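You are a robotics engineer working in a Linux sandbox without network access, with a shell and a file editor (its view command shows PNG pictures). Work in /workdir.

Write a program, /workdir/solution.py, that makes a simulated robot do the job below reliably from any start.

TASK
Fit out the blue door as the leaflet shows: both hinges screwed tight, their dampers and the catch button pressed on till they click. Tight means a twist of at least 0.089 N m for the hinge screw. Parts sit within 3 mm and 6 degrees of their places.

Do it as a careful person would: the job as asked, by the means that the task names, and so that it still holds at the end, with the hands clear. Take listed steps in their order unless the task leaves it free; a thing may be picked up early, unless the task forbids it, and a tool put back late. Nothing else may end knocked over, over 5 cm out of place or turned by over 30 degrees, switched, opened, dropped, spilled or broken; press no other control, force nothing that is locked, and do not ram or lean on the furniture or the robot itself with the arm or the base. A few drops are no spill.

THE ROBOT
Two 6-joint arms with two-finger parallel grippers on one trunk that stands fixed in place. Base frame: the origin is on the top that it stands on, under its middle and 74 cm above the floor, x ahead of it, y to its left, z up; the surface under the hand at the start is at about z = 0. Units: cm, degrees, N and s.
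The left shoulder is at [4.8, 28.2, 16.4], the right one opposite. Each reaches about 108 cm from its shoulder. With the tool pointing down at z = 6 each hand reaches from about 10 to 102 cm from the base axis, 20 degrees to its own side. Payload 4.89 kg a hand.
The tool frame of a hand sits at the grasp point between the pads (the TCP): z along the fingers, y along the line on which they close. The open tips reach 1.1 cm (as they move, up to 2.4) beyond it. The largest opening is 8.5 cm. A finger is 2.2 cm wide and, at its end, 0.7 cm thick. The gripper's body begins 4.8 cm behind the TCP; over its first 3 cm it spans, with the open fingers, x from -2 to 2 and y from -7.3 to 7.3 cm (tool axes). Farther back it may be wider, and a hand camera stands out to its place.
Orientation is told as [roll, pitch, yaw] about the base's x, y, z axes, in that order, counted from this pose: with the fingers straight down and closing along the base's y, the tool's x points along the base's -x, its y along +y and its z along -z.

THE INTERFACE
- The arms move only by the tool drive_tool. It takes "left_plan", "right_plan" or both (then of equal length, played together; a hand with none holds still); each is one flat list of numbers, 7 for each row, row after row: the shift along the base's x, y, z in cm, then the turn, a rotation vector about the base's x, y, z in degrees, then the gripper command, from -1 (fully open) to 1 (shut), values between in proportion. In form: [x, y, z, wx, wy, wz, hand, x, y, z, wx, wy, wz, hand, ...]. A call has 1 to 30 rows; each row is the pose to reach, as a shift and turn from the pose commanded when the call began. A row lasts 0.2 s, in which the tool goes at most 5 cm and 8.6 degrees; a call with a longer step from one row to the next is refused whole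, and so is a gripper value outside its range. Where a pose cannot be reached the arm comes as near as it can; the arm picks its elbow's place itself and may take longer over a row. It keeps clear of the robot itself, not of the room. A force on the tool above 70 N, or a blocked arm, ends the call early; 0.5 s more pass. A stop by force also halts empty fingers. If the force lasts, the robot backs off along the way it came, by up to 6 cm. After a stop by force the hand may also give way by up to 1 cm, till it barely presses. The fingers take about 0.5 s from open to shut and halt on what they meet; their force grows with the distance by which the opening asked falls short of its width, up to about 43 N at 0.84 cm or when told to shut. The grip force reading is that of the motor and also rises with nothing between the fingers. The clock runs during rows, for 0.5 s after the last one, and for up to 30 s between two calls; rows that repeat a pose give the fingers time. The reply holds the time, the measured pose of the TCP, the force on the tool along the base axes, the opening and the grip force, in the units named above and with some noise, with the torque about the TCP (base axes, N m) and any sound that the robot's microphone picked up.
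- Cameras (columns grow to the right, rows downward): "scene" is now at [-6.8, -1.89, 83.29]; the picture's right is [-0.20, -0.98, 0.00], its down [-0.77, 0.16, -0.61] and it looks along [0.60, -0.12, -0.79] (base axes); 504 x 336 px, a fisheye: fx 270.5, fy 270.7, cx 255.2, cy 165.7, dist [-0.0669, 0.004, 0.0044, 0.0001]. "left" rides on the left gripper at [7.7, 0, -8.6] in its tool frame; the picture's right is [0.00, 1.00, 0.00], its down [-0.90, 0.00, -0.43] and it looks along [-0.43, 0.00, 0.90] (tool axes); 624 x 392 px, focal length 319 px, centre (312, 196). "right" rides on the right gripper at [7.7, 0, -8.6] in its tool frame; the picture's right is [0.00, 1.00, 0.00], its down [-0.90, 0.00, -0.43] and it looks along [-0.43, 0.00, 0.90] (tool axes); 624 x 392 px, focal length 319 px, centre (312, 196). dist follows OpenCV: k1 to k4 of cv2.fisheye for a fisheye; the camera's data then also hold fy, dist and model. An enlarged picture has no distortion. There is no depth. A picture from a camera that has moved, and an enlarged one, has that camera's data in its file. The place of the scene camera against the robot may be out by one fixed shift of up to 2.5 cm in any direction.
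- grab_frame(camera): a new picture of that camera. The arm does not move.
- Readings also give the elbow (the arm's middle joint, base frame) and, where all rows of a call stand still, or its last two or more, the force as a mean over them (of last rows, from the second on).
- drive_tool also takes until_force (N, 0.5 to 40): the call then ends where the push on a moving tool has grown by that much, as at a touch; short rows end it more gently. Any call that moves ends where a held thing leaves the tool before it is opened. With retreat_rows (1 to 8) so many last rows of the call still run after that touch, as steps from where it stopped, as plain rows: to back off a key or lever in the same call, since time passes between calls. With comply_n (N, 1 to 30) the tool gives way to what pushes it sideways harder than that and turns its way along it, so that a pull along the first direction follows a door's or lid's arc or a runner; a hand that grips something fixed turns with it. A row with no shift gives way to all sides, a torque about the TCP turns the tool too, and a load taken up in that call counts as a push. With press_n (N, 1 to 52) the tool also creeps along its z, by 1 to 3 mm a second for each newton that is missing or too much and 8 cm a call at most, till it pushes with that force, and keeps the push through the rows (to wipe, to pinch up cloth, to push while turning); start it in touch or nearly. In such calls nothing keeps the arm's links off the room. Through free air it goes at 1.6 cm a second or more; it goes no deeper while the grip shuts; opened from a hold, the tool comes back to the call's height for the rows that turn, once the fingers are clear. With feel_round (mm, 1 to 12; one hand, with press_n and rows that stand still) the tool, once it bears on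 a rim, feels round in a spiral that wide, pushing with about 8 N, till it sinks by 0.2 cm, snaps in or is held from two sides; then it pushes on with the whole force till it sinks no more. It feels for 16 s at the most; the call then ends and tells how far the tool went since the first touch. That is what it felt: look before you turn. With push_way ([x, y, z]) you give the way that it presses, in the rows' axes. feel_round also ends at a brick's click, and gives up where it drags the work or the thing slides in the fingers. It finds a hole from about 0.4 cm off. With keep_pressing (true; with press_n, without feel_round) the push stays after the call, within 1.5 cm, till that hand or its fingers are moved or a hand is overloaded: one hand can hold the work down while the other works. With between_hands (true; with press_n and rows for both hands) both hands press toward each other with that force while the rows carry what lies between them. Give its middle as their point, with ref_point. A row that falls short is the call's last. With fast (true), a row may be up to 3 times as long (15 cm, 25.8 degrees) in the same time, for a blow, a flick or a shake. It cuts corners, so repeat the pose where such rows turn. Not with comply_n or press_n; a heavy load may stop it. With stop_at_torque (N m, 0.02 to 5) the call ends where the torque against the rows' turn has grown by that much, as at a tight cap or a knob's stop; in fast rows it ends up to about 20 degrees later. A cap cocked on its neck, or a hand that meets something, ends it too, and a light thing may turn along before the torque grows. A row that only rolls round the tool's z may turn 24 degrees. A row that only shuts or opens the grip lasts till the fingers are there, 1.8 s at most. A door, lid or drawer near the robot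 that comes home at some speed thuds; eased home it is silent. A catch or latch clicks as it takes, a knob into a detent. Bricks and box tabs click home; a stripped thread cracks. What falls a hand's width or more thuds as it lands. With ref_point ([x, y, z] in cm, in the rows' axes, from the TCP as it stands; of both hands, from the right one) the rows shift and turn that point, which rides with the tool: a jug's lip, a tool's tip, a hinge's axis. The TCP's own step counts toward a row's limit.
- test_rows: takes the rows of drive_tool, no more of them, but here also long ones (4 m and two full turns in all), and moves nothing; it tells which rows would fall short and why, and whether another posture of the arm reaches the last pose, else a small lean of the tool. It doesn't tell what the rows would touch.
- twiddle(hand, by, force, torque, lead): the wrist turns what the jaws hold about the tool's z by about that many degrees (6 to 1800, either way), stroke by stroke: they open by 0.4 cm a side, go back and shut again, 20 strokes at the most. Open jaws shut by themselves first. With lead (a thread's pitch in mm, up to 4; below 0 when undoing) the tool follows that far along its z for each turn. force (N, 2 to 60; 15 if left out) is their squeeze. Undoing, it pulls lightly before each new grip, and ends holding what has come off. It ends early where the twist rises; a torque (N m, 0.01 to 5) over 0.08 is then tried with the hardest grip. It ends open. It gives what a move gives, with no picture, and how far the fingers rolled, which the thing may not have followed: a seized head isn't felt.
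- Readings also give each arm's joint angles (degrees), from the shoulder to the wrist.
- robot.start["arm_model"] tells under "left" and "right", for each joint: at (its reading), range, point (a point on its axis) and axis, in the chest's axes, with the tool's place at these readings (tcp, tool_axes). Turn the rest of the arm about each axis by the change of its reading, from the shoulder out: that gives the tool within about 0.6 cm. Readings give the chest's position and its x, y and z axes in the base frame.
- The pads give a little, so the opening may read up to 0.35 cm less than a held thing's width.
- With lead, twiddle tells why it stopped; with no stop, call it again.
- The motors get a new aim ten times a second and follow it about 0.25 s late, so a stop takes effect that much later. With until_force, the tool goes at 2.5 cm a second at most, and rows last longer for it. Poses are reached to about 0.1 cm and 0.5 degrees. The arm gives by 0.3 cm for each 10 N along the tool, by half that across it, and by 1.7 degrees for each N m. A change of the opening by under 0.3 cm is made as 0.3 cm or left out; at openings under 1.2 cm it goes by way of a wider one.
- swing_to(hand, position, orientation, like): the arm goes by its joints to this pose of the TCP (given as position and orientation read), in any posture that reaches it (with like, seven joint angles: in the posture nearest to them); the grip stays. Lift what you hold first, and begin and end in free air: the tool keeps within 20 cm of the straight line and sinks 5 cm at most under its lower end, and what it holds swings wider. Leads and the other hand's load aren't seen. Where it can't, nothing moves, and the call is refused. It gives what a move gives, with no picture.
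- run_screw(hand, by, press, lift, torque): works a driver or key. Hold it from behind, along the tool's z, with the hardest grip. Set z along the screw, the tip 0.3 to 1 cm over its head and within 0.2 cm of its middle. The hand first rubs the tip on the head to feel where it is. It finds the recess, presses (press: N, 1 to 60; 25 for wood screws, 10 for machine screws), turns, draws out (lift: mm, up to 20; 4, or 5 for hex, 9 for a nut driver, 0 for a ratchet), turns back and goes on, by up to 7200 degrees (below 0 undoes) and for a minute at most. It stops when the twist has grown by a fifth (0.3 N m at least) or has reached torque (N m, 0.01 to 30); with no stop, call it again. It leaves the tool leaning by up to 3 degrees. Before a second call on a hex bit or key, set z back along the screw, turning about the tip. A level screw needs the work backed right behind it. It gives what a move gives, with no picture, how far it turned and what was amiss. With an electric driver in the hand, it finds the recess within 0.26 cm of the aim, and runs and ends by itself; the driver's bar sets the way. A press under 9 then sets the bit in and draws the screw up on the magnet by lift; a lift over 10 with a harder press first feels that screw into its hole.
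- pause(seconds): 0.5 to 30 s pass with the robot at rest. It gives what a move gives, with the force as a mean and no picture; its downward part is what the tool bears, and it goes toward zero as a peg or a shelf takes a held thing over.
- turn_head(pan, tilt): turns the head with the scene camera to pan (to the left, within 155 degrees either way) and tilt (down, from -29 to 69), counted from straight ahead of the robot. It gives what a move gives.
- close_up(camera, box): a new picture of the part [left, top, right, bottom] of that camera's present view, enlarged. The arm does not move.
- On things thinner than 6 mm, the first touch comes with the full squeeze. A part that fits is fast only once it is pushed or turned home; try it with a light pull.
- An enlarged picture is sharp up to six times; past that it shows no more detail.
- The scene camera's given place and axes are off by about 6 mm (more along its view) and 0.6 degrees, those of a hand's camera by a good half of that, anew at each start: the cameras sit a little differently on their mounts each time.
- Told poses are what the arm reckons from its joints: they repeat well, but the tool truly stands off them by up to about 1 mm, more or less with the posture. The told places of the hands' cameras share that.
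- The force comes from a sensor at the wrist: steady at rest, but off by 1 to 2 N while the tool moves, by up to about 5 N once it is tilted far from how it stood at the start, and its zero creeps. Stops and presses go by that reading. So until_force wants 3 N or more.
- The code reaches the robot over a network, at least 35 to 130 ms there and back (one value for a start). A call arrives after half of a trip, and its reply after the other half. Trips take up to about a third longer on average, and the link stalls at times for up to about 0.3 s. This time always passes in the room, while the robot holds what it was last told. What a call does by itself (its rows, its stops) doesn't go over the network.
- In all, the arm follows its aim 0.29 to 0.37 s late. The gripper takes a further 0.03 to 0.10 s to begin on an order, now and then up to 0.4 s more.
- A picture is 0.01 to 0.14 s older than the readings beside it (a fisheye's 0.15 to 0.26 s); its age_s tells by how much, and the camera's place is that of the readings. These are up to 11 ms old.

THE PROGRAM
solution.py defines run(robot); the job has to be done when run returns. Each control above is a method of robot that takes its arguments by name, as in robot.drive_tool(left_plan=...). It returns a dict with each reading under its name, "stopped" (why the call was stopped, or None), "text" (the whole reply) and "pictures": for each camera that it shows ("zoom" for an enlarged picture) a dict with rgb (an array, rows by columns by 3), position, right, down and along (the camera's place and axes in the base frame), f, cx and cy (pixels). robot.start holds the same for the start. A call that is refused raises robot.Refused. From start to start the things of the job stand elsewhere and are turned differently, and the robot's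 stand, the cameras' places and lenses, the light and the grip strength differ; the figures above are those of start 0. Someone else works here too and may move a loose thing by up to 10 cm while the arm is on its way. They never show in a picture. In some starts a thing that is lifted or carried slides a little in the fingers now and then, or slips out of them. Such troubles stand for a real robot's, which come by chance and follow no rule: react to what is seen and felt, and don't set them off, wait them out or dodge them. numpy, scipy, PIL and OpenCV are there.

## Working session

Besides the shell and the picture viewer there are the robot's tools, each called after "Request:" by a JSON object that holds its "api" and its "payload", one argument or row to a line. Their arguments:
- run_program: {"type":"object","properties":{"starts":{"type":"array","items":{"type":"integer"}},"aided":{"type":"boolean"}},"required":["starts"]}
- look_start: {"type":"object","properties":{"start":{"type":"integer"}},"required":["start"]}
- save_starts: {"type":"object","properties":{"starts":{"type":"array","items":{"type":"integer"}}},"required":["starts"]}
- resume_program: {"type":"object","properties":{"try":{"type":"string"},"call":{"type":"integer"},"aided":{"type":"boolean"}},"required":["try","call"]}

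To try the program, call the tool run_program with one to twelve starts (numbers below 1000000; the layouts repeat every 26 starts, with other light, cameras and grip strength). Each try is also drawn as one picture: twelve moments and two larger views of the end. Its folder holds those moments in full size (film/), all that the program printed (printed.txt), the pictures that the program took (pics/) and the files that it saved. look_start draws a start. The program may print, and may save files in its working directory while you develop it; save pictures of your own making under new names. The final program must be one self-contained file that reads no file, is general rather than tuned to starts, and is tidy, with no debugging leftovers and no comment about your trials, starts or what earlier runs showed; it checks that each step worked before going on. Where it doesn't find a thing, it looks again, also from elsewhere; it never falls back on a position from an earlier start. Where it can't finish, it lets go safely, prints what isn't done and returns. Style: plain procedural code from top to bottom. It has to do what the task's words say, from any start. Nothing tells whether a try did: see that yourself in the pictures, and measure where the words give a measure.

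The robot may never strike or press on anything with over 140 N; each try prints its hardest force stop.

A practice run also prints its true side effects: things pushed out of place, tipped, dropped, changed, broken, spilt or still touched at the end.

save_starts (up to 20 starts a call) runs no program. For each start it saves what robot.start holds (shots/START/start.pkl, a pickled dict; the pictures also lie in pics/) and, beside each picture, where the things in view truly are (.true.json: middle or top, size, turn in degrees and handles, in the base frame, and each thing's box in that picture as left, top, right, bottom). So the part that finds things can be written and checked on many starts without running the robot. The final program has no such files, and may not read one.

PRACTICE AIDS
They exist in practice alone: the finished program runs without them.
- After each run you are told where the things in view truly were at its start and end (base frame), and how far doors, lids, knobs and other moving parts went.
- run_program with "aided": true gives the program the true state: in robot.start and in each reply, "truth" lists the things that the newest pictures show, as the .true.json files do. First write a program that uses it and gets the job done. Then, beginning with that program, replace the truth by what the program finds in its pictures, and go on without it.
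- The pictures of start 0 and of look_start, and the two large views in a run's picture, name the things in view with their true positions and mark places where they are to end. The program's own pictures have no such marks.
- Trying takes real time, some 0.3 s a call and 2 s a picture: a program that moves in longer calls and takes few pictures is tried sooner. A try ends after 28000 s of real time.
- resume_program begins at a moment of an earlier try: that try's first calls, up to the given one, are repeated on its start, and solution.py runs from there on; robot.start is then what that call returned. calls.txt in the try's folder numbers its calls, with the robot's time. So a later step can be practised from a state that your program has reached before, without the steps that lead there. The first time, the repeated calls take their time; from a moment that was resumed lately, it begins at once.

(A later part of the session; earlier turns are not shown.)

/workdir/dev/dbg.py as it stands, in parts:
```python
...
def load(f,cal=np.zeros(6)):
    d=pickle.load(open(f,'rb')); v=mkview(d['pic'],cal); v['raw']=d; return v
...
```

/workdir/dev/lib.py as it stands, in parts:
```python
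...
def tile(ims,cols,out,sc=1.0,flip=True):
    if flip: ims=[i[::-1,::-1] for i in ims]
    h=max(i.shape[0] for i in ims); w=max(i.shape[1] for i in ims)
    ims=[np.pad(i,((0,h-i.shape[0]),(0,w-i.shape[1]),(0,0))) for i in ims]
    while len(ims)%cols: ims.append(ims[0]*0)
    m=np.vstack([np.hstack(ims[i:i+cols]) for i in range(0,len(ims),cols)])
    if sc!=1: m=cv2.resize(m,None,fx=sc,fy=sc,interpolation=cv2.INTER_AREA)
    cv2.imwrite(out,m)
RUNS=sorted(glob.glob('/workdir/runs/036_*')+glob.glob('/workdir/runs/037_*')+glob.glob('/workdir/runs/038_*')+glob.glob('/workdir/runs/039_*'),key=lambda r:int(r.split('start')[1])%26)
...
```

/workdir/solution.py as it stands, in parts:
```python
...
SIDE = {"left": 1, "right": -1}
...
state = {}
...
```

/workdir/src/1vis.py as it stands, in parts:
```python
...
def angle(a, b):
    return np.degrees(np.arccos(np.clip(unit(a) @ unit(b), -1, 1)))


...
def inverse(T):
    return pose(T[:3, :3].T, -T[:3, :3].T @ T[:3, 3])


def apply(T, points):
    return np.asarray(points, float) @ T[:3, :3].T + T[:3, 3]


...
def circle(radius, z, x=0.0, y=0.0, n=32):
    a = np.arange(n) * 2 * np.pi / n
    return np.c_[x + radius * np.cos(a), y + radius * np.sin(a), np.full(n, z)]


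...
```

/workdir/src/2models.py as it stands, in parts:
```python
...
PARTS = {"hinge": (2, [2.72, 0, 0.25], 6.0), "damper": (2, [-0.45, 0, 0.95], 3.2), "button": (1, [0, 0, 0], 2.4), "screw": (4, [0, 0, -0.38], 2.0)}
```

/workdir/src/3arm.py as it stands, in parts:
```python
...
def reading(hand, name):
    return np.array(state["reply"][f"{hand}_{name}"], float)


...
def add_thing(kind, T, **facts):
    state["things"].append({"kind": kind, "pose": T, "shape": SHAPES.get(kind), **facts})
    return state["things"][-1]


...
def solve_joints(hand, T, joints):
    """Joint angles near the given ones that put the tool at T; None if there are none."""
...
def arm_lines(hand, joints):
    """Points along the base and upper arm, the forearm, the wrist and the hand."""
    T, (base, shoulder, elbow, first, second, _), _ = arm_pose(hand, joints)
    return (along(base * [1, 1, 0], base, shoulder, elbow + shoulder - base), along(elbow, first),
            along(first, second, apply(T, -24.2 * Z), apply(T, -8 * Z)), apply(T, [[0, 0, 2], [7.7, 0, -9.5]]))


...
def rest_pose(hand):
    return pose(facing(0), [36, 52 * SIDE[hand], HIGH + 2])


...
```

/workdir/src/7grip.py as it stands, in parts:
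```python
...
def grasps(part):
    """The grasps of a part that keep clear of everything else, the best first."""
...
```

```bash
cd /workdir; cat src/7grip.py; echo ------; cat dev/t_plan.py; echo -----; cat dev/lib.py; echo -----; cat dev/hooks.py; echo ----; cat dev/c1.py; echo ----; cat dev/t_fixed.py dev/t_loc.py dev/show.py; ls /tmp/*.pkl; ls runs | tail -30
```

```text
# ---------------------------------------------------------------- choosing a grasp

def holds(part):
    """Ways to hold a part: its pose, the middle between the pads and the line of closing in its frame, the width, and a cost."""
    kind, T = part["kind"], part["pose"]
    if kind == "hinge":
        return [(T, [x, 0, 1.1], Y, 1.4, (x - 3.2) / 8) for x in (3.2, 4.2, 5.4)]
    if kind == "damper":
        return [(T, [x, 0, 1.35], Y, 2.3, abs(x) / 3) for x in (0, 0.7, -0.7)] + [(T, [-0.45, 0, 1.35], X, 3.9, ROUGH)]
    head, width = ([0, 0, 0.16], 0.88) if kind == "screw" else ([0, 0, 0.5], 2.0)
    upright = abs(T[2, 2]) > 0.85
    level = unit(np.cross(T[:3, 2], X if upright else Z))
    T = pose(np.c_[level, np.cross(T[:3, 2], level), T[:3, 2]], T[:3, 3])
    ways = []
    for P in [T @ spin(a * Z) for a in range(0, 180, 15)] if upright else [T]:
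        ways += [(P, head, X, width, 0)] + [(P, [0, 0, -0.65], X, 0.49, ROUGH)] * (kind == "screw" and T[2, 2] < -0.3)
    if kind == "screw" and not upright:
        points = np.vstack([s["points"] for s in SCREW["solids"]])
        for askew in (-75, -60, -45, -30, -15, 15, 30, 45, 60, 75, 90):
            way = T[:3, :3].T @ turn(askew * Z) @ level
            low, high = (points @ way).min(), (points @ way).max()
            middle = np.array([0, 0, 0.16 - 0.3 * abs(askew) / 90])
            ways.append((T, middle + way * ((low + high) / 2 - middle @ way), way, high - low, ROUGH + abs(np.sin(np.radians(2 * askew))) / 2 + 0.3))
    return ways


def grasps(part):
    """The grasps of a part that keep clear of everything else, the best first."""
    kind, found = part["kind"], []
    depth = {"hinge": 0.45, "damper": 0.45, "button": 0.3, "screw": 0.27}[kind]
    offsets = {"screw": (0, 0.45, -0.45, 0.85, -0.85), "button": (0, 0.4, -0.4, 0.75, -0.75)}.get(kind, (0,))
    others = obstacles(part)
    for T, middle, way, width, cost in holds(part):
        y = T[:3, :3] @ way
        if abs(y[2]) > 0.7:
            continue
        up = unit(Z - y[2] * y)
        choices = [c for c in itertools.product((1, -1), (0, 10, -10, 20, -20, 30, -30, 40, 45, 50, 55, 60), offsets) if c[1] * c[2] <= 0 or abs(c[2]) < 0.5]
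        poses = []
        for flip, pitch, offset in choices:
            R = np.c_[np.cross(flip * y, -up), flip * y, -up] @ turn(pitch * Y)
            poses.append(pose(R, apply(T, middle) - R @ [offset, 0, tip_length(width) - depth]))
        shut = clouds_at(poses, hand_cloud(width))
        room = np.minimum(clearance(shut, others, 0.6), 0.5 + 10 * clearance(shut, [placed(s, T, 0.03) for s in part["shape"]["solids"]], 0.1))
        for slack in (0.5, 0.27):
            keep = np.flatnonzero(room > 0.2)
            if not len(keep):
                break
            wide = clouds_at([poses[i] for i in keep], hand_cloud(width + 2 * slack))
            gaps = np.min([room[keep]] + [clearance(wide + d * up, others, 0.6) for d in (0, 0.8, 2)], axis=0)
            found += [{"cost": cost + abs(choices[i][1]) / 100 + abs(choices[i][2]) / 4 - 2 * gap - slack, "tool": poses[i], "held": inverse(poses[i]) @ T,
                       "contact": apply(inverse(poses[i]) @ T, middle), "width": width, "opening": width + 2 * slack, "up": up, "rough": cost >= ROUGH, "gap": gap}
                      for i, gap in zip(keep, gaps) if gap > 0.12]
    return sorted(found, key=lambda g: g["cost"])


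def choose(part, options, places, hand):
    """The best grasp from which the hand can bring the part to one of the places (pose and cost); None if there is none."""
    others, pairs = obstacles(part), []
    for grasp in options:
        ends = [(P @ inverse(grasp["held"]), P, cost) for P, cost in places]
        ends = [e for e in ends if e[0][2, 2] < -0.7]
        if not ends:
            continue
        gaps = clearance(clouds_at([e[0] for e in ends], hand_cloud(grasp["width"] + 0.7)), others, 0.6)
        pairs += [(grasp["cost"] + cost + 2 * (1 + E[2, 2]) - gap, grasp, E, P) for (E, P, cost), gap in zip(ends, gaps) if gap > 0.2]
        if len({id(p[1]) for p in pairs}) >= 40:
            break
    in_reach = {}
    for _, grasp, E, P in sorted(pairs, key=lambda p: p[0]):
        if id(grasp) not in in_reach:
            in_reach[id(grasp)] = all(reaches(hand, raised(grasp["tool"], z)) for z in (0, 9))
        if in_reach[id(grasp)] and all(reaches(hand, raised(E, z)) for z in (0, 9)):
            return {**grasp, "hand": hand, "place": P}
    return None


def resting_places(part, hand):
    """Where on the door a part can be laid down so that it is easier to take: head or top toward the arm, or upward."""
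    kind, door = part["kind"], known("door")[0]["pose"]
    tilts = {"screw": (LYING, 100, 120), "button": (0, 90, 105), "damper": (0, 90), "hinge": (0,)}[kind]
    ways = [(turn(side * tilt * X), rank) for rank, tilt in enumerate(tilts) for side in {1, -1 if tilt else 1}] + [(part["pose"][:3, :3], 2.5)]
    loose = [middle_of(t["kind"], t["pose"]) for t in state["things"] if t["kind"] in PARTS and t is not part]
    spot = max((apply(door, [-4.5, y * SIDE[hand], 0]) for y in (6, -6, 10)), key=lambda p: min([np.linalg.norm(p - q) for q in loose] + [7]))
    places = []
    for (R, cost), yaw in itertools.product(ways, range(0, 360, 20)):
        R = turn(yaw * Z) @ R
        T = pose(R, spot - R @ PARTS[kind][1])
        astray = np.linalg.norm(R[:2, 2]) - R[:2, 2] @ (turn(75 * SIDE[hand] * Z) @ X)[:2]
        places.append((shift((DOOR_TOP - lowest(kind, T)) * Z) @ T, cost + 2 * astray))
    return places


def plan(part, goals):
    """A grasp that takes the part straight to one of its goals, or else one that lays it down for a better grasp."""
    options, hands = grasps(part), nearer_first(part["pose"][:3, 3])
    firm = [g for g in options if not g["rough"]]
    if part["kind"] == "screw":
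        firm = [g for g in firm if angle(g["held"][:3, 2], MOUNT[:3, 3] - g["contact"]) > 28]
    for hand in hands:
        for direct in (True, False):
            grasp = choose(part, firm, [(P, 0) for P in goals], hand) if direct else choose(part, options, resting_places(part, hand), hand)
            if grasp:
                return {**grasp, "direct": direct}
    return None
------
from lib import *
F=pickle.load(open('/tmp/fixed.pkl','rb')); L={k:pickle.load(open('/tmp/loc_%s.pkl'%k,'rb')) for k in PARTS}
s=pickle.load(open('/workdir/shots/0/start.pkl','rb'))
class R: start=s
state.update(robot=R,reply=dict(s),things=[],aim={},resting={},offset=dict.fromkeys(SIDE,np.zeros(3)))
for h in SIDE:
    J=solve_joints(h,rest_pose(h),reading(h,'joint angles')); state['reply'][h+'_joint angles']=J; state['aim'][h]=rest_pose(h); state['resting'][h]=np.vstack(arm_lines(h,J))
def show(g): return 'none' if g is None else '%s %s w %.2f op %.2f gap %.2f lean %.0f u %.2f -> lean %.0f tilt %.0f cost %.1f'%(g['hand'][0],'direct' if g['direct'] else 'LAY',g['width'],g['opening'],g['gap'],angle(g['tool'][:3,2],-Z),g['contact'][0],angle((g['place']@inverse(g['held']))[:3,2],-Z),angle(g['place'][:3,2],Z),g['cost'])
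for r in RUNS[int(sys.argv[1])::2]:
    state['things']=[]
    for k,T in F[r].items(): add_thing(k,T)
    D=F[r]['door']; info=loadinfo(r); parts=[]
    for k in PARTS:
        for (rr,i),(T,sh) in L[k].items():
            if rr==r and sh>.25: parts.append((i,add_thing(k,T)))
    n=dict.fromkeys(PARTS,0)
    for kind in ('hinge','screw','damper','button'):
      for i,p in parts:
        if p['kind']!=kind: continue
        j=n[kind]; n[kind]+=1
        if kind=='hinge': seat=shift(CUPS[j]); goals=[D@seat]
        if kind=='screw': seat=shift(CUPS[j//2]+FLANGE_HOLES[j%2]+.21*Z); goals=[D@seat@shift(1.05*Z)@spin(a*Z) for a in range(0,360,20)]
        if kind=='damper': seat=shift(CUPS[j]+[4.5,0,.88]); goals=[D@seat@shift(.15*Z)]
        if kind=='button': seat=shift(BUTTON_HOLE); goals=[D@seat@shift(.4*Z)@spin(a*Z) for a in range(0,360,20)]
        t0=time.time(); out=[]
        for _ in range(3):
            g=plan(p,goals); out.append(show(g))
            if g is None or g['direct']: break
            P=g['place']
            if kind=='screw' and angle(P[:3,2],Z)>85:
                P=pose(turn((LYING-angle(P[:3,2],Z))*unit(np.cross(Z,P[:3,2])))@P[:3,:3],[*P[:2,3],2.23])
            p['pose']=P
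        p['pose']=D@seat
        print('%2d/%d %s'%(layout(r),i,kind),' || '.join(out),'%.1fs'%(time.time()-t0),flush=True)
-----
# offline: load final-style modules
import pickle, glob, os, sys, time
import numpy as np, cv2
np.set_printoptions(suppress=True,linewidth=200,precision=3)
for _f in sorted(glob.glob('/workdir/src/[1-8]*.py')): exec(compile(open(_f).read(),_f,'exec'))
def record(view,rgb): pass
def loadv(f,info=None):
    d=pickle.load(open(f,'rb')); d['rgb']=cv2.imdecode(d['jpg'],1)[...,::-1].copy(); d['tones']=tones(d['rgb']); d['slopes']={}; d['file']=f
    if info and '_over' in f:
        d['tool']=shift(info['offset'][d['hand']])@d['tool']; d['camera']=d['tool']@info['mount'][d['hand']]
    return d
def loadall(pat,info=None): return [loadv(f,info) for f in sorted(glob.glob(pat))]
def loadinfo(r): return pickle.load(open(r+'/info.pkl','rb'))
def bgr(view,gain=1.0,up=1): return cv2.resize(np.clip(view['rgb'][...,::-1]*float(gain),0,255).astype(np.uint8),None,fx=up,fy=up,interpolation=cv2.INTER_CUBIC)
def draw(view,model,W,im=None,col=(0,255,0),step=0.06,up=1,gain=1.0):
    if im is None: im=bgr(view,gain,up)
    T=inverse(view['camera'])@W
    pts,n,d=contour(model,T,view,step)
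    for u in pixels(view,apply(T,pts)):
        u=(u+0.5)*up-0.5
        x,y=int(round(u[0])),int(round(u[1]))
        im[y:y+1+(up>1),x:x+1+(up>1)]=col
    return im
def tile(ims,cols,out,sc=1.0,flip=True):
    if flip: ims=[i[::-1,::-1] for i in ims]
    h=max(i.shape[0] for i in ims); w=max(i.shape[1] for i in ims)
    ims=[np.pad(i,((0,h-i.shape[0]),(0,w-i.shape[1]),(0,0))) for i in ims]
    while len(ims)%cols: ims.append(ims[0]*0)
    m=np.vstack([np.hstack(ims[i:i+cols]) for i in range(0,len(ims),cols)])
    if sc!=1: m=cv2.resize(m,None,fx=sc,fy=sc,interpolation=cv2.INTER_AREA)
    cv2.imwrite(out,m)
RUNS=sorted(glob.glob('/workdir/runs/036_*')+glob.glob('/workdir/runs/037_*')+glob.glob('/workdir/runs/038_*')+glob.glob('/workdir/runs/039_*'),key=lambda r:int(r.split('start')[1])%26)
def layout(r): return int(r.split('start')[1])%26
def truthpose(t): return pose(turn((t['yaw']+90)*Z),[*t['centre'][:2],0])
-----

import pickle, time
np.set_printoptions(suppress=True, linewidth=200, precision=3)
def record(view, rgb):
    n = state["shots"] = state.get("shots", 0) + 1
    view["n"] = n
    d = {k: v for k, v in view.items() if k in ("hand", "tool", "opening", "camera", "f", "centre")}
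    d["tag"] = state.get("tag", "")
    d["jpg"] = cv2.imencode(".png", rgb[..., ::-1])[1]
    pickle.dump(d, open("v%03d_%s.pkl" % (n, d["tag"]), "wb"))
def tag(t): state["tag"] = t
_call = call
_log = open("log.txt", "w")
def note(*a): print(*a, file=_log, flush=True)
def call(name, **arguments):
    try: reply = _call(name, **arguments)
    except Exception as e:
        note("REFUSED", name, e); raise
    state["calls"] = state.get("calls", 0) + 1
    if name != "close_up":
        h = arguments.get("hand") or ("left" if "left_plan" in arguments else "right")
        opts = {k: v for k, v in arguments.items() if "plan" not in k}
        extra = [l for l in reply["text"].split("\n") if l.startswith("heard") or not any(l.startswith(p) for p in ("left_", "right_", "clock", "chest", "head"))]
        if h + "_position" in reply:
            note(state["calls"], state.get("tag", ""), h[0], "t", reply["clock"], "n", len(arguments.get(h + "_plan", [])) // 7, opts or "", "p", np.round(tool(h)[:3, 3], 2), "o", reply[h + "_orientation"], "F", reply[h + "_contact_force"],
             "Tq", reply[h + "_torque"], "w", reply[h + "_width"], "g", reply[h + "_finger_force"], "J", np.round(reply[h + "_joint angles"]).astype(int), "|", reply["stopped"] or "", " ".join(extra)[:300])
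    return reply
----

def run(robot):
    wake(robot); tag('over')
    seen={}
    views=overview(); print(len(views),state['reply']['clock'])
    ALL=TRUTH[np.argmin([np.linalg.norm(np.array([t['centre'] for t in a if 'door' in t['name']][0])-[t['centre'] for t in robot.start['truth'] if 'door' in t['name']][0])+min(np.linalg.norm(np.array([t['centre'] for t in a if 'leaflet' in t['name']][0])-t['centre']) for t in robot.start['truth'] if 'leaflet' in t['name']) for a in TRUTH])]
    for t in ALL:
        T=pose(turn((t['yaw']+90)*Z),[*t['centre'][:2],0]); n=t['name']
        if 'door' in n: door=add_thing('door',shift([0.3,-.3,1.8])@T)
        if 'leaflet' in n: add_thing('leaflet',T@shift([-9.65,0,0]))
        if 'board' in n: add_thing(n.split()[0]+' board',T)
        if 'driver' in n: add_thing('driver',shift([0,0,.9])@T)
    rng=np.random.default_rng(0)
    for i,h in enumerate(('right','left')):
        tag('cal'+h); calibrate(h,door,i==0)
    print(state['reply']['clock'],state['offset'])
    parts=[t for t in ALL if t['name'].split()[-1] in ('hinge','screw','damper','button')]
    for t in parts: add_thing(None,shift(t['centre']),shape=shape([block((-2,2),(-2,2),(0,2.2 if 'concealed' in t['name'] else 1))]))
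    for i,t in sorted(enumerate(parts),key=lambda t:-t[1]['centre'][1]):
        k=t['name'].split()[-1]; tag('%s%d'%(k,i))
        P=np.array(t['centre'])+rng.normal(0,.2,3)
        vs=look_round('left' if P[1]>door['pose'][1,3] else 'right',P,{'hinge':6,'screw':1.8,'damper':3,'button':2.2}[k])
        if len(vs)<3: print('few views',t,len(vs))
    pickle.dump({'mount':state['mount'],'offset':state['offset'],'door':door['pose'],'truth':ALL,'parts':parts},open('info.pkl','wb'))
    print(state['reply']['clock'],time.process_time())
----
from lib import *
import io,contextlib
for r in RUNS:
    info=loadinfo(r); vs=loadall(r+'/v*_over.pkl',info if len(sys.argv)>1 else None); t0=time.time()
    b=io.StringIO()
    with contextlib.redirect_stdout(b): f=find_fixed(vs)
    s=''
    for k,T in f.items():
        ts=[t for t in info['truth'] if (k.split()[0] in t['name'].split() or k=='driver' and 'driver' in t['name']) and (('board' in k)==('board' in t['name'])) and (k!='door' or 'door' in t['name'])]
        W=truthpose(ts[0])@(shift([-9.65,0,0]) if k=='leaflet' else np.eye(4))
        d=inverse(W)@T; s+=' %s %5.2f %5.2f %5.1f|'%(k[:2],d[0,3],d[1,3],turn_vector(d[:3,:3])[2])
    import re
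    print('%2d'%layout(r),s,' '.join('%.2f'%float(x) for x in re.findall(r'-?\d\.\d+',b.getvalue())),'%.1fs'%(time.time()-t0))
from lib import *
kind=sys.argv[1]; res={}; rng=np.random.default_rng(1)
for r in RUNS:
    info=loadinfo(r)
    for i,t in enumerate(info['parts']):
        if not t['name'].endswith(kind): continue
        vs=loadall(r+'/v*_%s%d.pkl'%(kind,i))
        if len(vs)<2: continue
        t0=time.time(); c=np.array([*t['centre'][:2],1.2])+[*rng.uniform(-.5,.5,2),0]
        T,s=locate(kind,vs,c)
        d=apply(T,PARTS[kind][1])-t['centre']; tilt=angle(T[:3,2],Z)
        dy=(np.degrees(np.arctan2(T[1,0],T[0,0]))-t['yaw']-90+180)%360-180 if kind in('hinge','damper') else 0
        res[r,i]=(T,s)
        print('%2d %d d'%(layout(r),i),d.round(2),'tilt %.0f/%d dyaw %.0f share %.2f %.1fs'%(tilt,t['tilt'],dy,s,time.time()-t0),'<<<' if np.linalg.norm(d)>.35 or abs(tilt-t['tilt'])>5 or abs(dy)>8 else '')
pickle.dump(res,open('/tmp/loc_%s.pkl'%kind,'wb'))
import sys,os
from dbg import *
out=sys.argv[1]; cols=int(sys.argv[2]); fs=sys.argv[3:]
ims=[]
for f in fs:
    v=loadv(f); im=np.clip(v['rgb'][...,::-1]*float(os.environ.get('GAIN',1.3)),0,255).astype(np.uint8)
    if not os.environ.get('NOFLIP'): im=np.ascontiguousarray(im[::-1,::-1])
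    cv2.putText(im,os.path.basename(f)[:-4],(4,14),0,0.45,(0,255,255),1); ims.append(im)
tile(ims,cols,out,float(os.environ.get('SC',1)))
/tmp/Th.pkl
/tmp/fixed.pkl
/tmp/loc_button.pkl
/tmp/loc_damper.pkl
/tmp/loc_hinge.pkl
/tmp/loc_screw.pkl
032_start1
033_start1
034_start1
035_start1
036_start8
037_start52
037_start53
037_start54
037_start55
037_start56
037_start57
037_start58
037_start59
037_start61
037_start62
037_start63
037_start64
038_start65
038_start66
038_start67
038_start68
038_start69
038_start70
038_start71
038_start72
038_start73
038_start74
038_start75
039_start76
039_start77
```

```bash
cd /workdir; python3 - <<'E'
s=open('src/7grip.py').read()
s=s.replace('''        ways += [(P, head, X, width, 0)] + [(P, [0, 0, -0.65], X, 0.49, ROUGH)] * (kind == "screw" and T[2, 2] < -0.3)
''','''        ways.append((P, head, X, width, 0))
        if kind == "screw" and T[2, 2] < -0.3:
            ways.append((P, [0, 0, -0.65], X, 0.49, ROUGH))
''')
open('src/7grip.py','w').write(s)
E
mkdir -p data/tmp; cp /tmp/fixed.pkl /tmp/loc_*.pkl data/tmp/
cd dev; (OMP_NUM_THREADS=1 python3 t_plan.py 0 > /tmp/p0.txt 2>&1 & OMP_NUM_THREADS=1 python3 t_plan.py 1 > /tmp/p1.txt 2>&1; wait); wc -l /tmp/p0.txt /tmp/p1.txt; cat /tmp/p0.txt /tmp/p1.txt | grep -E "none|LAY|Error" | sort -n
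```

```text
  113 /tmp/p0.txt
   43 /tmp/p1.txt
  156 total
 0/5 damper l LAY w 3.90 op 4.90 gap 0.60 lean 10 u 0.00 -> lean 15 tilt 0 cost -0.6 || l direct w 2.30 op 3.30 gap 0.60 lean 0 u 0.00 -> lean 0 tilt 0 cost -1.7 0.7s
 0/8 screw r LAY w 0.88 op 1.42 gap 0.57 lean 0 u -0.85 -> lean 0 tilt 79 cost -1.2 || r direct w 0.88 op 1.88 gap 0.41 lean 60 u -0.85 -> lean 19 tilt 0 cost -0.5 4.1s
IndexError: list index out of range
 1/0 hinge l LAY w 1.40 op 2.40 gap 0.60 lean 21 u 0.00 -> lean 21 tilt 27 cost -1.5 || l direct w 1.40 op 2.40 gap 0.60 lean 11 u 0.00 -> lean 16 tilt 0 cost -1.6 1.4s
 2/3 damper none 0.0s
 2/6 screw r LAY w 0.88 op 1.42 gap 0.45 lean 0 u -0.85 -> lean 0 tilt 79 cost -1.0 || r direct w 0.88 op 1.88 gap 0.41 lean 60 u -0.85 -> lean 19 tilt 0 cost -0.5 3.5s
 2/7 screw r LAY w 0.88 op 1.88 gap 0.57 lean 0 u 0.00 -> lean 0 tilt 79 cost -1.6 || r direct w 0.88 op 1.88 gap 0.41 lean 60 u -0.85 -> lean 19 tilt 0 cost -0.5 3.4s
 3/4 damper l LAY w 3.90 op 4.90 gap 0.60 lean 10 u 0.00 -> lean 16 tilt 0 cost -0.6 || l direct w 2.30 op 3.30 gap 0.60 lean 0 u 0.00 -> lean 0 tilt 0 cost -1.7 1.2s
 3/5 screw r LAY w 0.88 op 1.88 gap 0.57 lean 0 u 0.00 -> lean 0 tilt 79 cost -1.6 || r direct w 0.88 op 1.88 gap 0.41 lean 60 u -0.85 -> lean 19 tilt 0 cost -0.5 4.1s
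 3/6 screw r LAY w 0.88 op 1.42 gap 0.18 lean 0 u -0.00 -> lean 0 tilt 79 cost -0.6 || r direct w 0.88 op 1.88 gap 0.41 lean 60 u -0.85 -> lean 19 tilt 0 cost -0.5 3.0s
 4/7 screw r LAY w 1.70 op 2.70 gap 0.38 lean 0 u -0.85 -> lean 0 tilt 79 cost 0.2 || r direct w 0.88 op 1.88 gap 0.41 lean 60 u -0.85 -> lean 19 tilt 0 cost -0.5 3.5s
 5/1 hinge none 0.1s
 5/6 screw r LAY w 1.51 op 2.51 gap 0.45 lean 0 u -0.00 -> lean 0 tilt 79 cost 0.4 || r direct w 0.88 op 1.88 gap 0.41 lean 60 u -0.85 -> lean 19 tilt 0 cost -0.5 2.2s
 6/0 hinge none 2.2s
 6/4 screw r LAY w 0.49 op 1.49 gap 0.60 lean 0 u 0.85 -> lean 0 tilt 180 cost -0.5 || r direct w 0.88 op 1.88 gap 0.33 lean 60 u -0.85 -> lean 19 tilt 0 cost -0.3 2.9s
 6/6 screw r LAY w 0.88 op 1.88 gap 0.57 lean 0 u -0.00 -> lean 0 tilt 79 cost -1.6 || r direct w 0.88 op 1.88 gap 0.41 lean 60 u -0.85 -> lean 19 tilt 0 cost -0.5 3.4s
 7/5 screw none 0.8s
 7/6 screw r LAY w 0.88 op 1.42 gap 0.52 lean 0 u 0.00 -> lean 0 tilt 79 cost -1.3 || r direct w 0.88 op 1.88 gap 0.41 lean 60 u -0.85 -> lean 19 tilt 0 cost -0.5 3.5s
 8/0 hinge none 2.3s
 8/4 screw r LAY w 0.88 op 1.88 gap 0.57 lean 0 u 0.00 -> lean 0 tilt 79 cost -1.6 || r direct w 0.88 op 1.88 gap 0.41 lean 60 u -0.85 -> lean 19 tilt 0 cost -0.5 3.3s
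 8/6 screw r LAY w 1.70 op 2.70 gap 0.39 lean 0 u -0.85 -> lean 0 tilt 79 cost 0.2 || r direct w 0.88 op 1.88 gap 0.41 lean 60 u -0.85 -> lean 19 tilt 0 cost -0.5 3.4s
 8/7 screw r LAY w 0.88 op 1.88 gap 0.57 lean 0 u 0.00 -> lean 0 tilt 79 cost -1.6 || r direct w 0.88 op 1.88 gap 0.41 lean 60 u -0.85 -> lean 19 tilt 0 cost -0.5 3.7s
 9/0 hinge none 0.1s
 9/1 hinge none 0.1s
10/2 screw r LAY w 0.88 op 1.88 gap 0.57 lean 0 u -0.00 -> lean 0 tilt 79 cost -1.6 || r direct w 0.88 op 1.88 gap 0.41 lean 60 u -0.85 -> lean 19 tilt 0 cost -0.5 3.9s
10/5 screw r LAY w 0.88 op 1.88 gap 0.57 lean 0 u 0.45 -> lean 0 tilt 79 cost -1.5 || r direct w 0.88 op 1.88 gap 0.41 lean 60 u -0.85 -> lean 19 tilt 0 cost -0.5 3.5s
10/6 screw r LAY w 0.88 op 1.88 gap 0.57 lean 0 u -0.85 -> lean 0 tilt 79 cost -1.4 || r direct w 0.88 op 1.88 gap 0.41 lean 60 u -0.85 -> lean 19 tilt 0 cost -0.5 3.6s
10/7 screw r LAY w 0.88 op 1.42 gap 0.30 lean 0 u 0.85 -> lean 0 tilt 79 cost -0.7 || r direct w 0.88 op 1.88 gap 0.41 lean 60 u -0.85 -> lean 19 tilt 0 cost -0.5 3.2s
12/3 damper l LAY w 3.90 op 4.90 gap 0.60 lean 0 u 0.00 -> lean 26 tilt 0 cost -0.7 || l direct w 2.30 op 3.30 gap 0.60 lean 0 u 0.00 -> lean 0 tilt 0 cost -1.7 0.5s
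12/4 damper l LAY w 3.90 op 4.90 gap 0.60 lean 1 u 0.00 -> lean 1 tilt 0 cost -0.7 || l direct w 2.30 op 3.30 gap 0.60 lean 0 u 0.00 -> lean 0 tilt 0 cost -1.7 1.0s
12/6 screw r LAY w 0.88 op 1.88 gap 0.57 lean 0 u 0.00 -> lean 0 tilt 79 cost -1.6 || r direct w 0.88 op 1.88 gap 0.41 lean 60 u -0.85 -> lean 19 tilt 0 cost -0.5 3.7s
14/7 screw r LAY w 0.88 op 1.88 gap 0.57 lean 0 u -0.00 -> lean 0 tilt 79 cost -1.6 || r direct w 0.88 op 1.88 gap 0.41 lean 60 u -0.85 -> lean 19 tilt 0 cost -0.5 3.6s
16/1 hinge none 0.1s
16/2 screw r LAY w 1.46 op 2.46 gap 0.43 lean 10 u 0.85 -> lean 8 tilt 120 cost 0.7 || r direct w 0.88 op 1.88 gap 0.33 lean 60 u -0.85 -> lean 19 tilt 0 cost -0.3 2.6s
16/7 screw r LAY w 0.88 op 1.88 gap 0.57 lean 0 u -0.00 -> lean 0 tilt 79 cost -1.6 || r direct w 0.88 op 1.88 gap 0.41 lean 60 u -0.85 -> lean 19 tilt 0 cost -0.5 3.7s
18/0 hinge l LAY w 1.40 op 2.40 gap 0.60 lean 30 u 0.00 -> lean 30 tilt 21 cost -1.4 || l direct w 1.40 op 2.40 gap 0.60 lean 5 u 0.00 -> lean 20 tilt 0 cost -1.7 1.3s
18/5 screw r LAY w 1.70 op 2.70 gap 0.33 lean 0 u 0.85 -> lean 0 tilt 79 cost 0.6 || r direct w 0.88 op 1.88 gap 0.41 lean 60 u -0.85 -> lean 19 tilt 0 cost -0.5 2.4s
18/6 screw none 0.7s
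20/2 screw r LAY w 0.49 op 1.49 gap 0.60 lean 0 u 0.45 -> lean 0 tilt 180 cost -0.6 || r direct w 0.88 op 1.88 gap 0.33 lean 60 u -0.85 -> lean 19 tilt 0 cost -0.3 5.0s
20/5 screw r LAY w 1.65 op 2.65 gap 0.15 lean 0 u -0.85 -> lean 0 tilt 79 cost 1.2 || r direct w 0.88 op 1.88 gap 0.41 lean 60 u -0.85 -> lean 19 tilt 0 cost -0.5 2.1s
20/6 screw r LAY w 0.88 op 1.88 gap 0.57 lean 0 u -0.00 -> lean 0 tilt 79 cost -1.6 || r direct w 0.88 op 1.88 gap 0.41 lean 60 u -0.85 -> lean 19 tilt 0 cost -0.5 3.7s
24/1 screw r LAY w 1.70 op 2.70 gap 0.40 lean 0 u 0.45 -> lean 0 tilt 79 cost 0.1 || r direct w 0.88 op 1.88 gap 0.41 lean 60 u -0.85 -> lean 19 tilt 0 cost -0.5 2.7s
```

```bash
cd /workdir/dev; tail -8 /tmp/p1.txt; cat t_ov.py; sed -n 1,30p /tmp/p0.txt; grep -c . /tmp/p0.txt
```

```text
 7/8 button r direct w 2.00 op 3.00 gap 0.60 lean 1 u -0.00 -> lean 1 tilt 0 cost -1.7 2.1s
 9/0 hinge none 0.1s
 9/1 hinge none 0.1s
Traceback (most recent call last):
  File "/workdir/dev/t_plan.py", line 21, in <module>
    if kind=='hinge': seat=shift(CUPS[j]); goals=[D@seat]
                                 ~~~~^^^
IndexError: list index out of range
from lib import *
kind=sys.argv[1]; res=pickle.load(open('/tmp/loc_%s.pkl'%kind,'rb')); ims=[]
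for a in sys.argv[2:]:
    l,i=map(int,a.split('/')); r=RUNS[l]
    for v in loadall(r+'/v*_%s%d.pkl'%(kind,i)): ims.append(draw(v,SHAPES[kind],res[r,i][0],step=.03,gain=1.3)[:,140:484])
tile(ims,6,'/tmp/o.png',.8)
 0/0 hinge l direct w 1.40 op 2.40 gap 0.60 lean 10 u -0.00 -> lean 17 tilt 0 cost -1.6 0.3s
 0/1 hinge l direct w 1.40 op 2.40 gap 0.47 lean 4 u 0.00 -> lean 18 tilt 0 cost -1.4 0.1s
 0/2 screw r direct w 0.88 op 1.88 gap 0.29 lean 50 u -0.85 -> lean 29 tilt 0 cost -0.4 1.6s
 0/3 screw r direct w 0.88 op 1.88 gap 0.33 lean 60 u -0.85 -> lean 19 tilt 0 cost -0.3 1.6s
 0/4 screw r direct w 0.88 op 1.88 gap 0.33 lean 60 u -0.85 -> lean 19 tilt 0 cost -0.3 1.0s
 0/8 screw r LAY w 0.88 op 1.42 gap 0.57 lean 0 u -0.85 -> lean 0 tilt 79 cost -1.2 || r direct w 0.88 op 1.88 gap 0.41 lean 60 u -0.85 -> lean 19 tilt 0 cost -0.5 4.1s
 0/5 damper l LAY w 3.90 op 4.90 gap 0.60 lean 10 u 0.00 -> lean 15 tilt 0 cost -0.6 || l direct w 2.30 op 3.30 gap 0.60 lean 0 u 0.00 -> lean 0 tilt 0 cost -1.7 0.7s
 0/6 damper l direct w 2.30 op 3.30 gap 0.60 lean 0 u 0.00 -> lean 0 tilt 0 cost -1.7 0.3s
 0/7 button r direct w 2.00 op 3.00 gap 0.60 lean 0 u 0.00 -> lean 0 tilt 0 cost -1.7 3.0s
 2/0 hinge l direct w 1.40 op 2.40 gap 0.60 lean 1 u -0.00 -> lean 6 tilt 0 cost -1.7 0.1s
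 2/1 hinge l direct w 1.40 op 2.40 gap 0.60 lean 0 u -0.00 -> lean 0 tilt 0 cost -1.7 0.2s
 2/2 screw r direct w 0.88 op 1.88 gap 0.33 lean 60 u -0.85 -> lean 19 tilt 0 cost -0.3 0.8s
 2/5 screw r direct w 0.88 op 1.88 gap 0.29 lean 50 u -0.85 -> lean 29 tilt 0 cost -0.4 1.6s
 2/6 screw r LAY w 0.88 op 1.42 gap 0.45 lean 0 u -0.85 -> lean 0 tilt 79 cost -1.0 || r direct w 0.88 op 1.88 gap 0.41 lean 60 u -0.85 -> lean 19 tilt 0 cost -0.5 3.5s
 2/7 screw r LAY w 0.88 op 1.88 gap 0.57 lean 0 u 0.00 -> lean 0 tilt 79 cost -1.6 || r direct w 0.88 op 1.88 gap 0.41 lean 60 u -0.85 -> lean 19 tilt 0 cost -0.5 3.4s
 2/3 damper none 0.0s
 2/4 damper l direct w 2.30 op 3.30 gap 0.60 lean 0 u 0.00 -> lean 0 tilt 0 cost -1.7 0.4s
 2/8 button r direct w 2.00 op 3.00 gap 0.60 lean 0 u -0.00 -> lean 0 tilt 0 cost -1.7 2.0s
 4/0 hinge l direct w 1.40 op 2.40 gap 0.60 lean 24 u -0.00 -> lean 28 tilt 0 cost -1.6 0.2s
 4/1 hinge l direct w 1.40 op 2.40 gap 0.60 lean 2 u 0.00 -> lean 12 tilt 0 cost -1.7 0.1s
 4/4 screw r direct w 0.88 op 1.88 gap 0.29 lean 50 u -0.85 -> lean 29 tilt 0 cost -0.4 1.7s
 4/5 screw r direct w 0.88 op 1.88 gap 0.33 lean 60 u -0.85 -> lean 19 tilt 0 cost -0.3 1.4s
 4/6 screw r direct w 0.88 op 1.88 gap 0.28 lean 45 u -0.85 -> lean 34 tilt 0 cost -0.4 1.3s
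 4/7 screw r LAY w 1.70 op 2.70 gap 0.38 lean 0 u -0.85 -> lean 0 tilt 79 cost 0.2 || r direct w 0.88 op 1.88 gap 0.41 lean 60 u -0.85 -> lean 19 tilt 0 cost -0.5 3.5s
 4/2 damper l direct w 2.30 op 3.30 gap 0.60 lean 0 u 0.00 -> lean 1 tilt 0 cost -1.7 0.2s
 4/3 damper l direct w 2.30 op 3.30 gap 0.60 lean 0 u 0.00 -> lean 0 tilt 0 cost -1.7 0.3s
 4/8 button r direct w 2.00 op 3.00 gap 0.60 lean 0 u -0.00 -> lean 0 tilt 0 cost -1.7 4.1s
 6/0 hinge none 2.2s
 6/1 hinge l direct w 1.40 op 2.40 gap 0.19 lean 0 u -0.00 -> lean 18 tilt 0 cost -0.9 0.1s
 6/4 screw r LAY w 0.49 op 1.49 gap 0.60 lean 0 u 0.85 -> lean 0 tilt 180 cost -0.5 || r direct w 0.88 op 1.88 gap 0.33 lean 60 u -0.85 -> lean 19 tilt 0 cost -0.3 2.9s
113
```

```bash
cd /workdir/dev; cat > planlib.py <<'E'
from lib import *
F=pickle.load(open('/workdir/data/tmp/fixed.pkl','rb')); L={k:pickle.load(open('/workdir/data/tmp/loc_%s.pkl'%k,'rb')) for k in PARTS}
s=pickle.load(open('/workdir/shots/0/start.pkl','rb'))
class R: start=s
state.update(robot=R,reply=dict(s),things=[],aim={},resting={},offset=dict.fromkeys(SIDE,np.zeros(3)))
for h in SIDE:
    J=solve_joints(h,rest_pose(h),reading(h,'joint angles')); state['reply'][h+'_joint angles']=J; state['aim'][h]=rest_pose(h); state['resting'][h]=np.vstack(arm_lines(h,J))
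def show(g): return 'none' if g is None else '%s %s w %.2f op %.2f gap %.2f lean %.0f u %.2f -> lean %.0f tilt %.0f cost %.1f'%(g['hand'][0],'direct' if g['direct'] else 'LAY',g['width'],g['opening'],g['gap'],angle(g['tool'][:3,2],-Z),g['contact'][0],angle((g['place']@inverse(g['held']))[:3,2],-Z),angle(g['place'][:3,2],Z),g['cost'])
def scene(l):
    r=RUNS[l]; state['things']=[]
    for k,T in F[r].items(): add_thing(k,T)
    parts={}
    for k in PARTS:
        for (rr,i),(T,sh) in L[k].items():
            if rr==r and sh>.25: parts[i]=add_thing(k,T)
    return F[r]['door'],parts
def topview(c,rad,extra=()):
    S=200/rad; im=np.full((400,400,3),255,np.uint8)
    def px(p): return np.int32(np.c_[200-(p[:,1]-c[1])*S,200-(p[:,0]-c[0])*S])
    for t in state['things']:
        for s in t['shape']['solids']:
            cv2.polylines(im,[cv2.convexHull(px(apply(t['pose'],s['points'])))],True,(0,0,255) if t['kind'] in PARTS else (200,100,0))
    for e in extra:
        for u in px(e): cv2.circle(im,tuple(map(int,u)),1,(0,150,0))
    return im
E
cat > t.py <<'E'
from planlib import *
ims=[]
for a in sys.argv[1:]:
    l,i=map(int,a.split('/')); D,parts=scene(l); p=parts[i]
    print(a,p['kind'],p['pose'][:3,3],'tilt %.0f yaw %.0f'%(angle(p['pose'][:3,2],Z),np.degrees(np.arctan2(p['pose'][1,0],p['pose'][0,0]))),'grasps',len(grasps(p)),'door',D[:2,3],[(i,q['kind'][0]) for i,q in parts.items()])
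    im=topview(p['pose'][:3,3],25 if p['kind']!='screw' else 6); cv2.putText(im,a,(4,14),0,.5,0); ims.append(im)
tile(ims,3,'/tmp/o.png',1,False)
E
OMP_NUM_THREADS=1 python3 t.py 2/3 5/1 6/0 7/5 8/0 9/0 9/1 16/1 18/6
```

```text
2/3 damper [50.201 20.703  1.197] tilt 90 yaw 72 grasps 0 door [31.939 -4.277] [(0, 'h'), (1, 'h'), (3, 'd'), (4, 'd'), (8, 'b'), (2, 's'), (5, 's'), (6, 's'), (7, 's')]
5/1 hinge [29.633 25.191  2.522] tilt 18 yaw 55 grasps 0 door [35.924  4.911] [(0, 'h'), (1, 'h'), (3, 'd'), (4, 'd'), (8, 'b'), (2, 's'), (5, 's'), (6, 's'), (7, 's')]
6/0 hinge [21.73  31.09   1.838] tilt 22 yaw -146 grasps 102 door [36.078 -5.031] [(0, 'h'), (1, 'h'), (2, 'd'), (3, 'd'), (4, 's'), (5, 's'), (6, 's'), (7, 's')]
7/5 screw [ 37.353 -18.027   0.43 ] tilt 79 yaw -28 grasps 0 door [30.966 -0.028] [(0, 'h'), (1, 'h'), (2, 'd'), (3, 'd'), (8, 'b'), (4, 's'), (5, 's'), (6, 's'), (7, 's')]
8/0 hinge [21.863 36.314  1.863] tilt 22 yaw -155 grasps 105 door [35.958 -0.019] [(0, 'h'), (1, 'h'), (2, 'd'), (3, 'd'), (8, 'b'), (4, 's'), (5, 's'), (6, 's'), (7, 's')]
9/0 hinge [34.776 39.845  2.552] tilt 18 yaw -15 grasps 0 door [28.194 -0.391] [(0, 'h'), (1, 'h'), (5, 'h'), (6, 'h'), (3, 'd'), (4, 'd'), (10, 'b'), (2, 's'), (7, 's'), (8, 's'), (9, 's')]
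9/1 hinge [29.267 22.96   2.356] tilt 8 yaw 171 grasps 0 door [28.194 -0.391] [(0, 'h'), (1, 'h'), (5, 'h'), (6, 'h'), (3, 'd'), (4, 'd'), (10, 'b'), (2, 's'), (7, 's'), (8, 's'), (9, 's')]
16/1 hinge [22.776 15.254  2.498] tilt 18 yaw 50 grasps 0 door [30.829 -6.015] [(0, 'h'), (1, 'h'), (3, 'd'), (4, 'd'), (8, 'b'), (2, 's'), (6, 's'), (7, 's')]
18/6 screw [ 31.19  -23.019   0.43 ] tilt 79 yaw -27 grasps 0 door [27.959 -4.5  ] [(0, 'h'), (1, 'h'), (3, 'd'), (4, 'd'), (8, 'b'), (2, 's'), (5, 's'), (6, 's'), (7, 's')]
```

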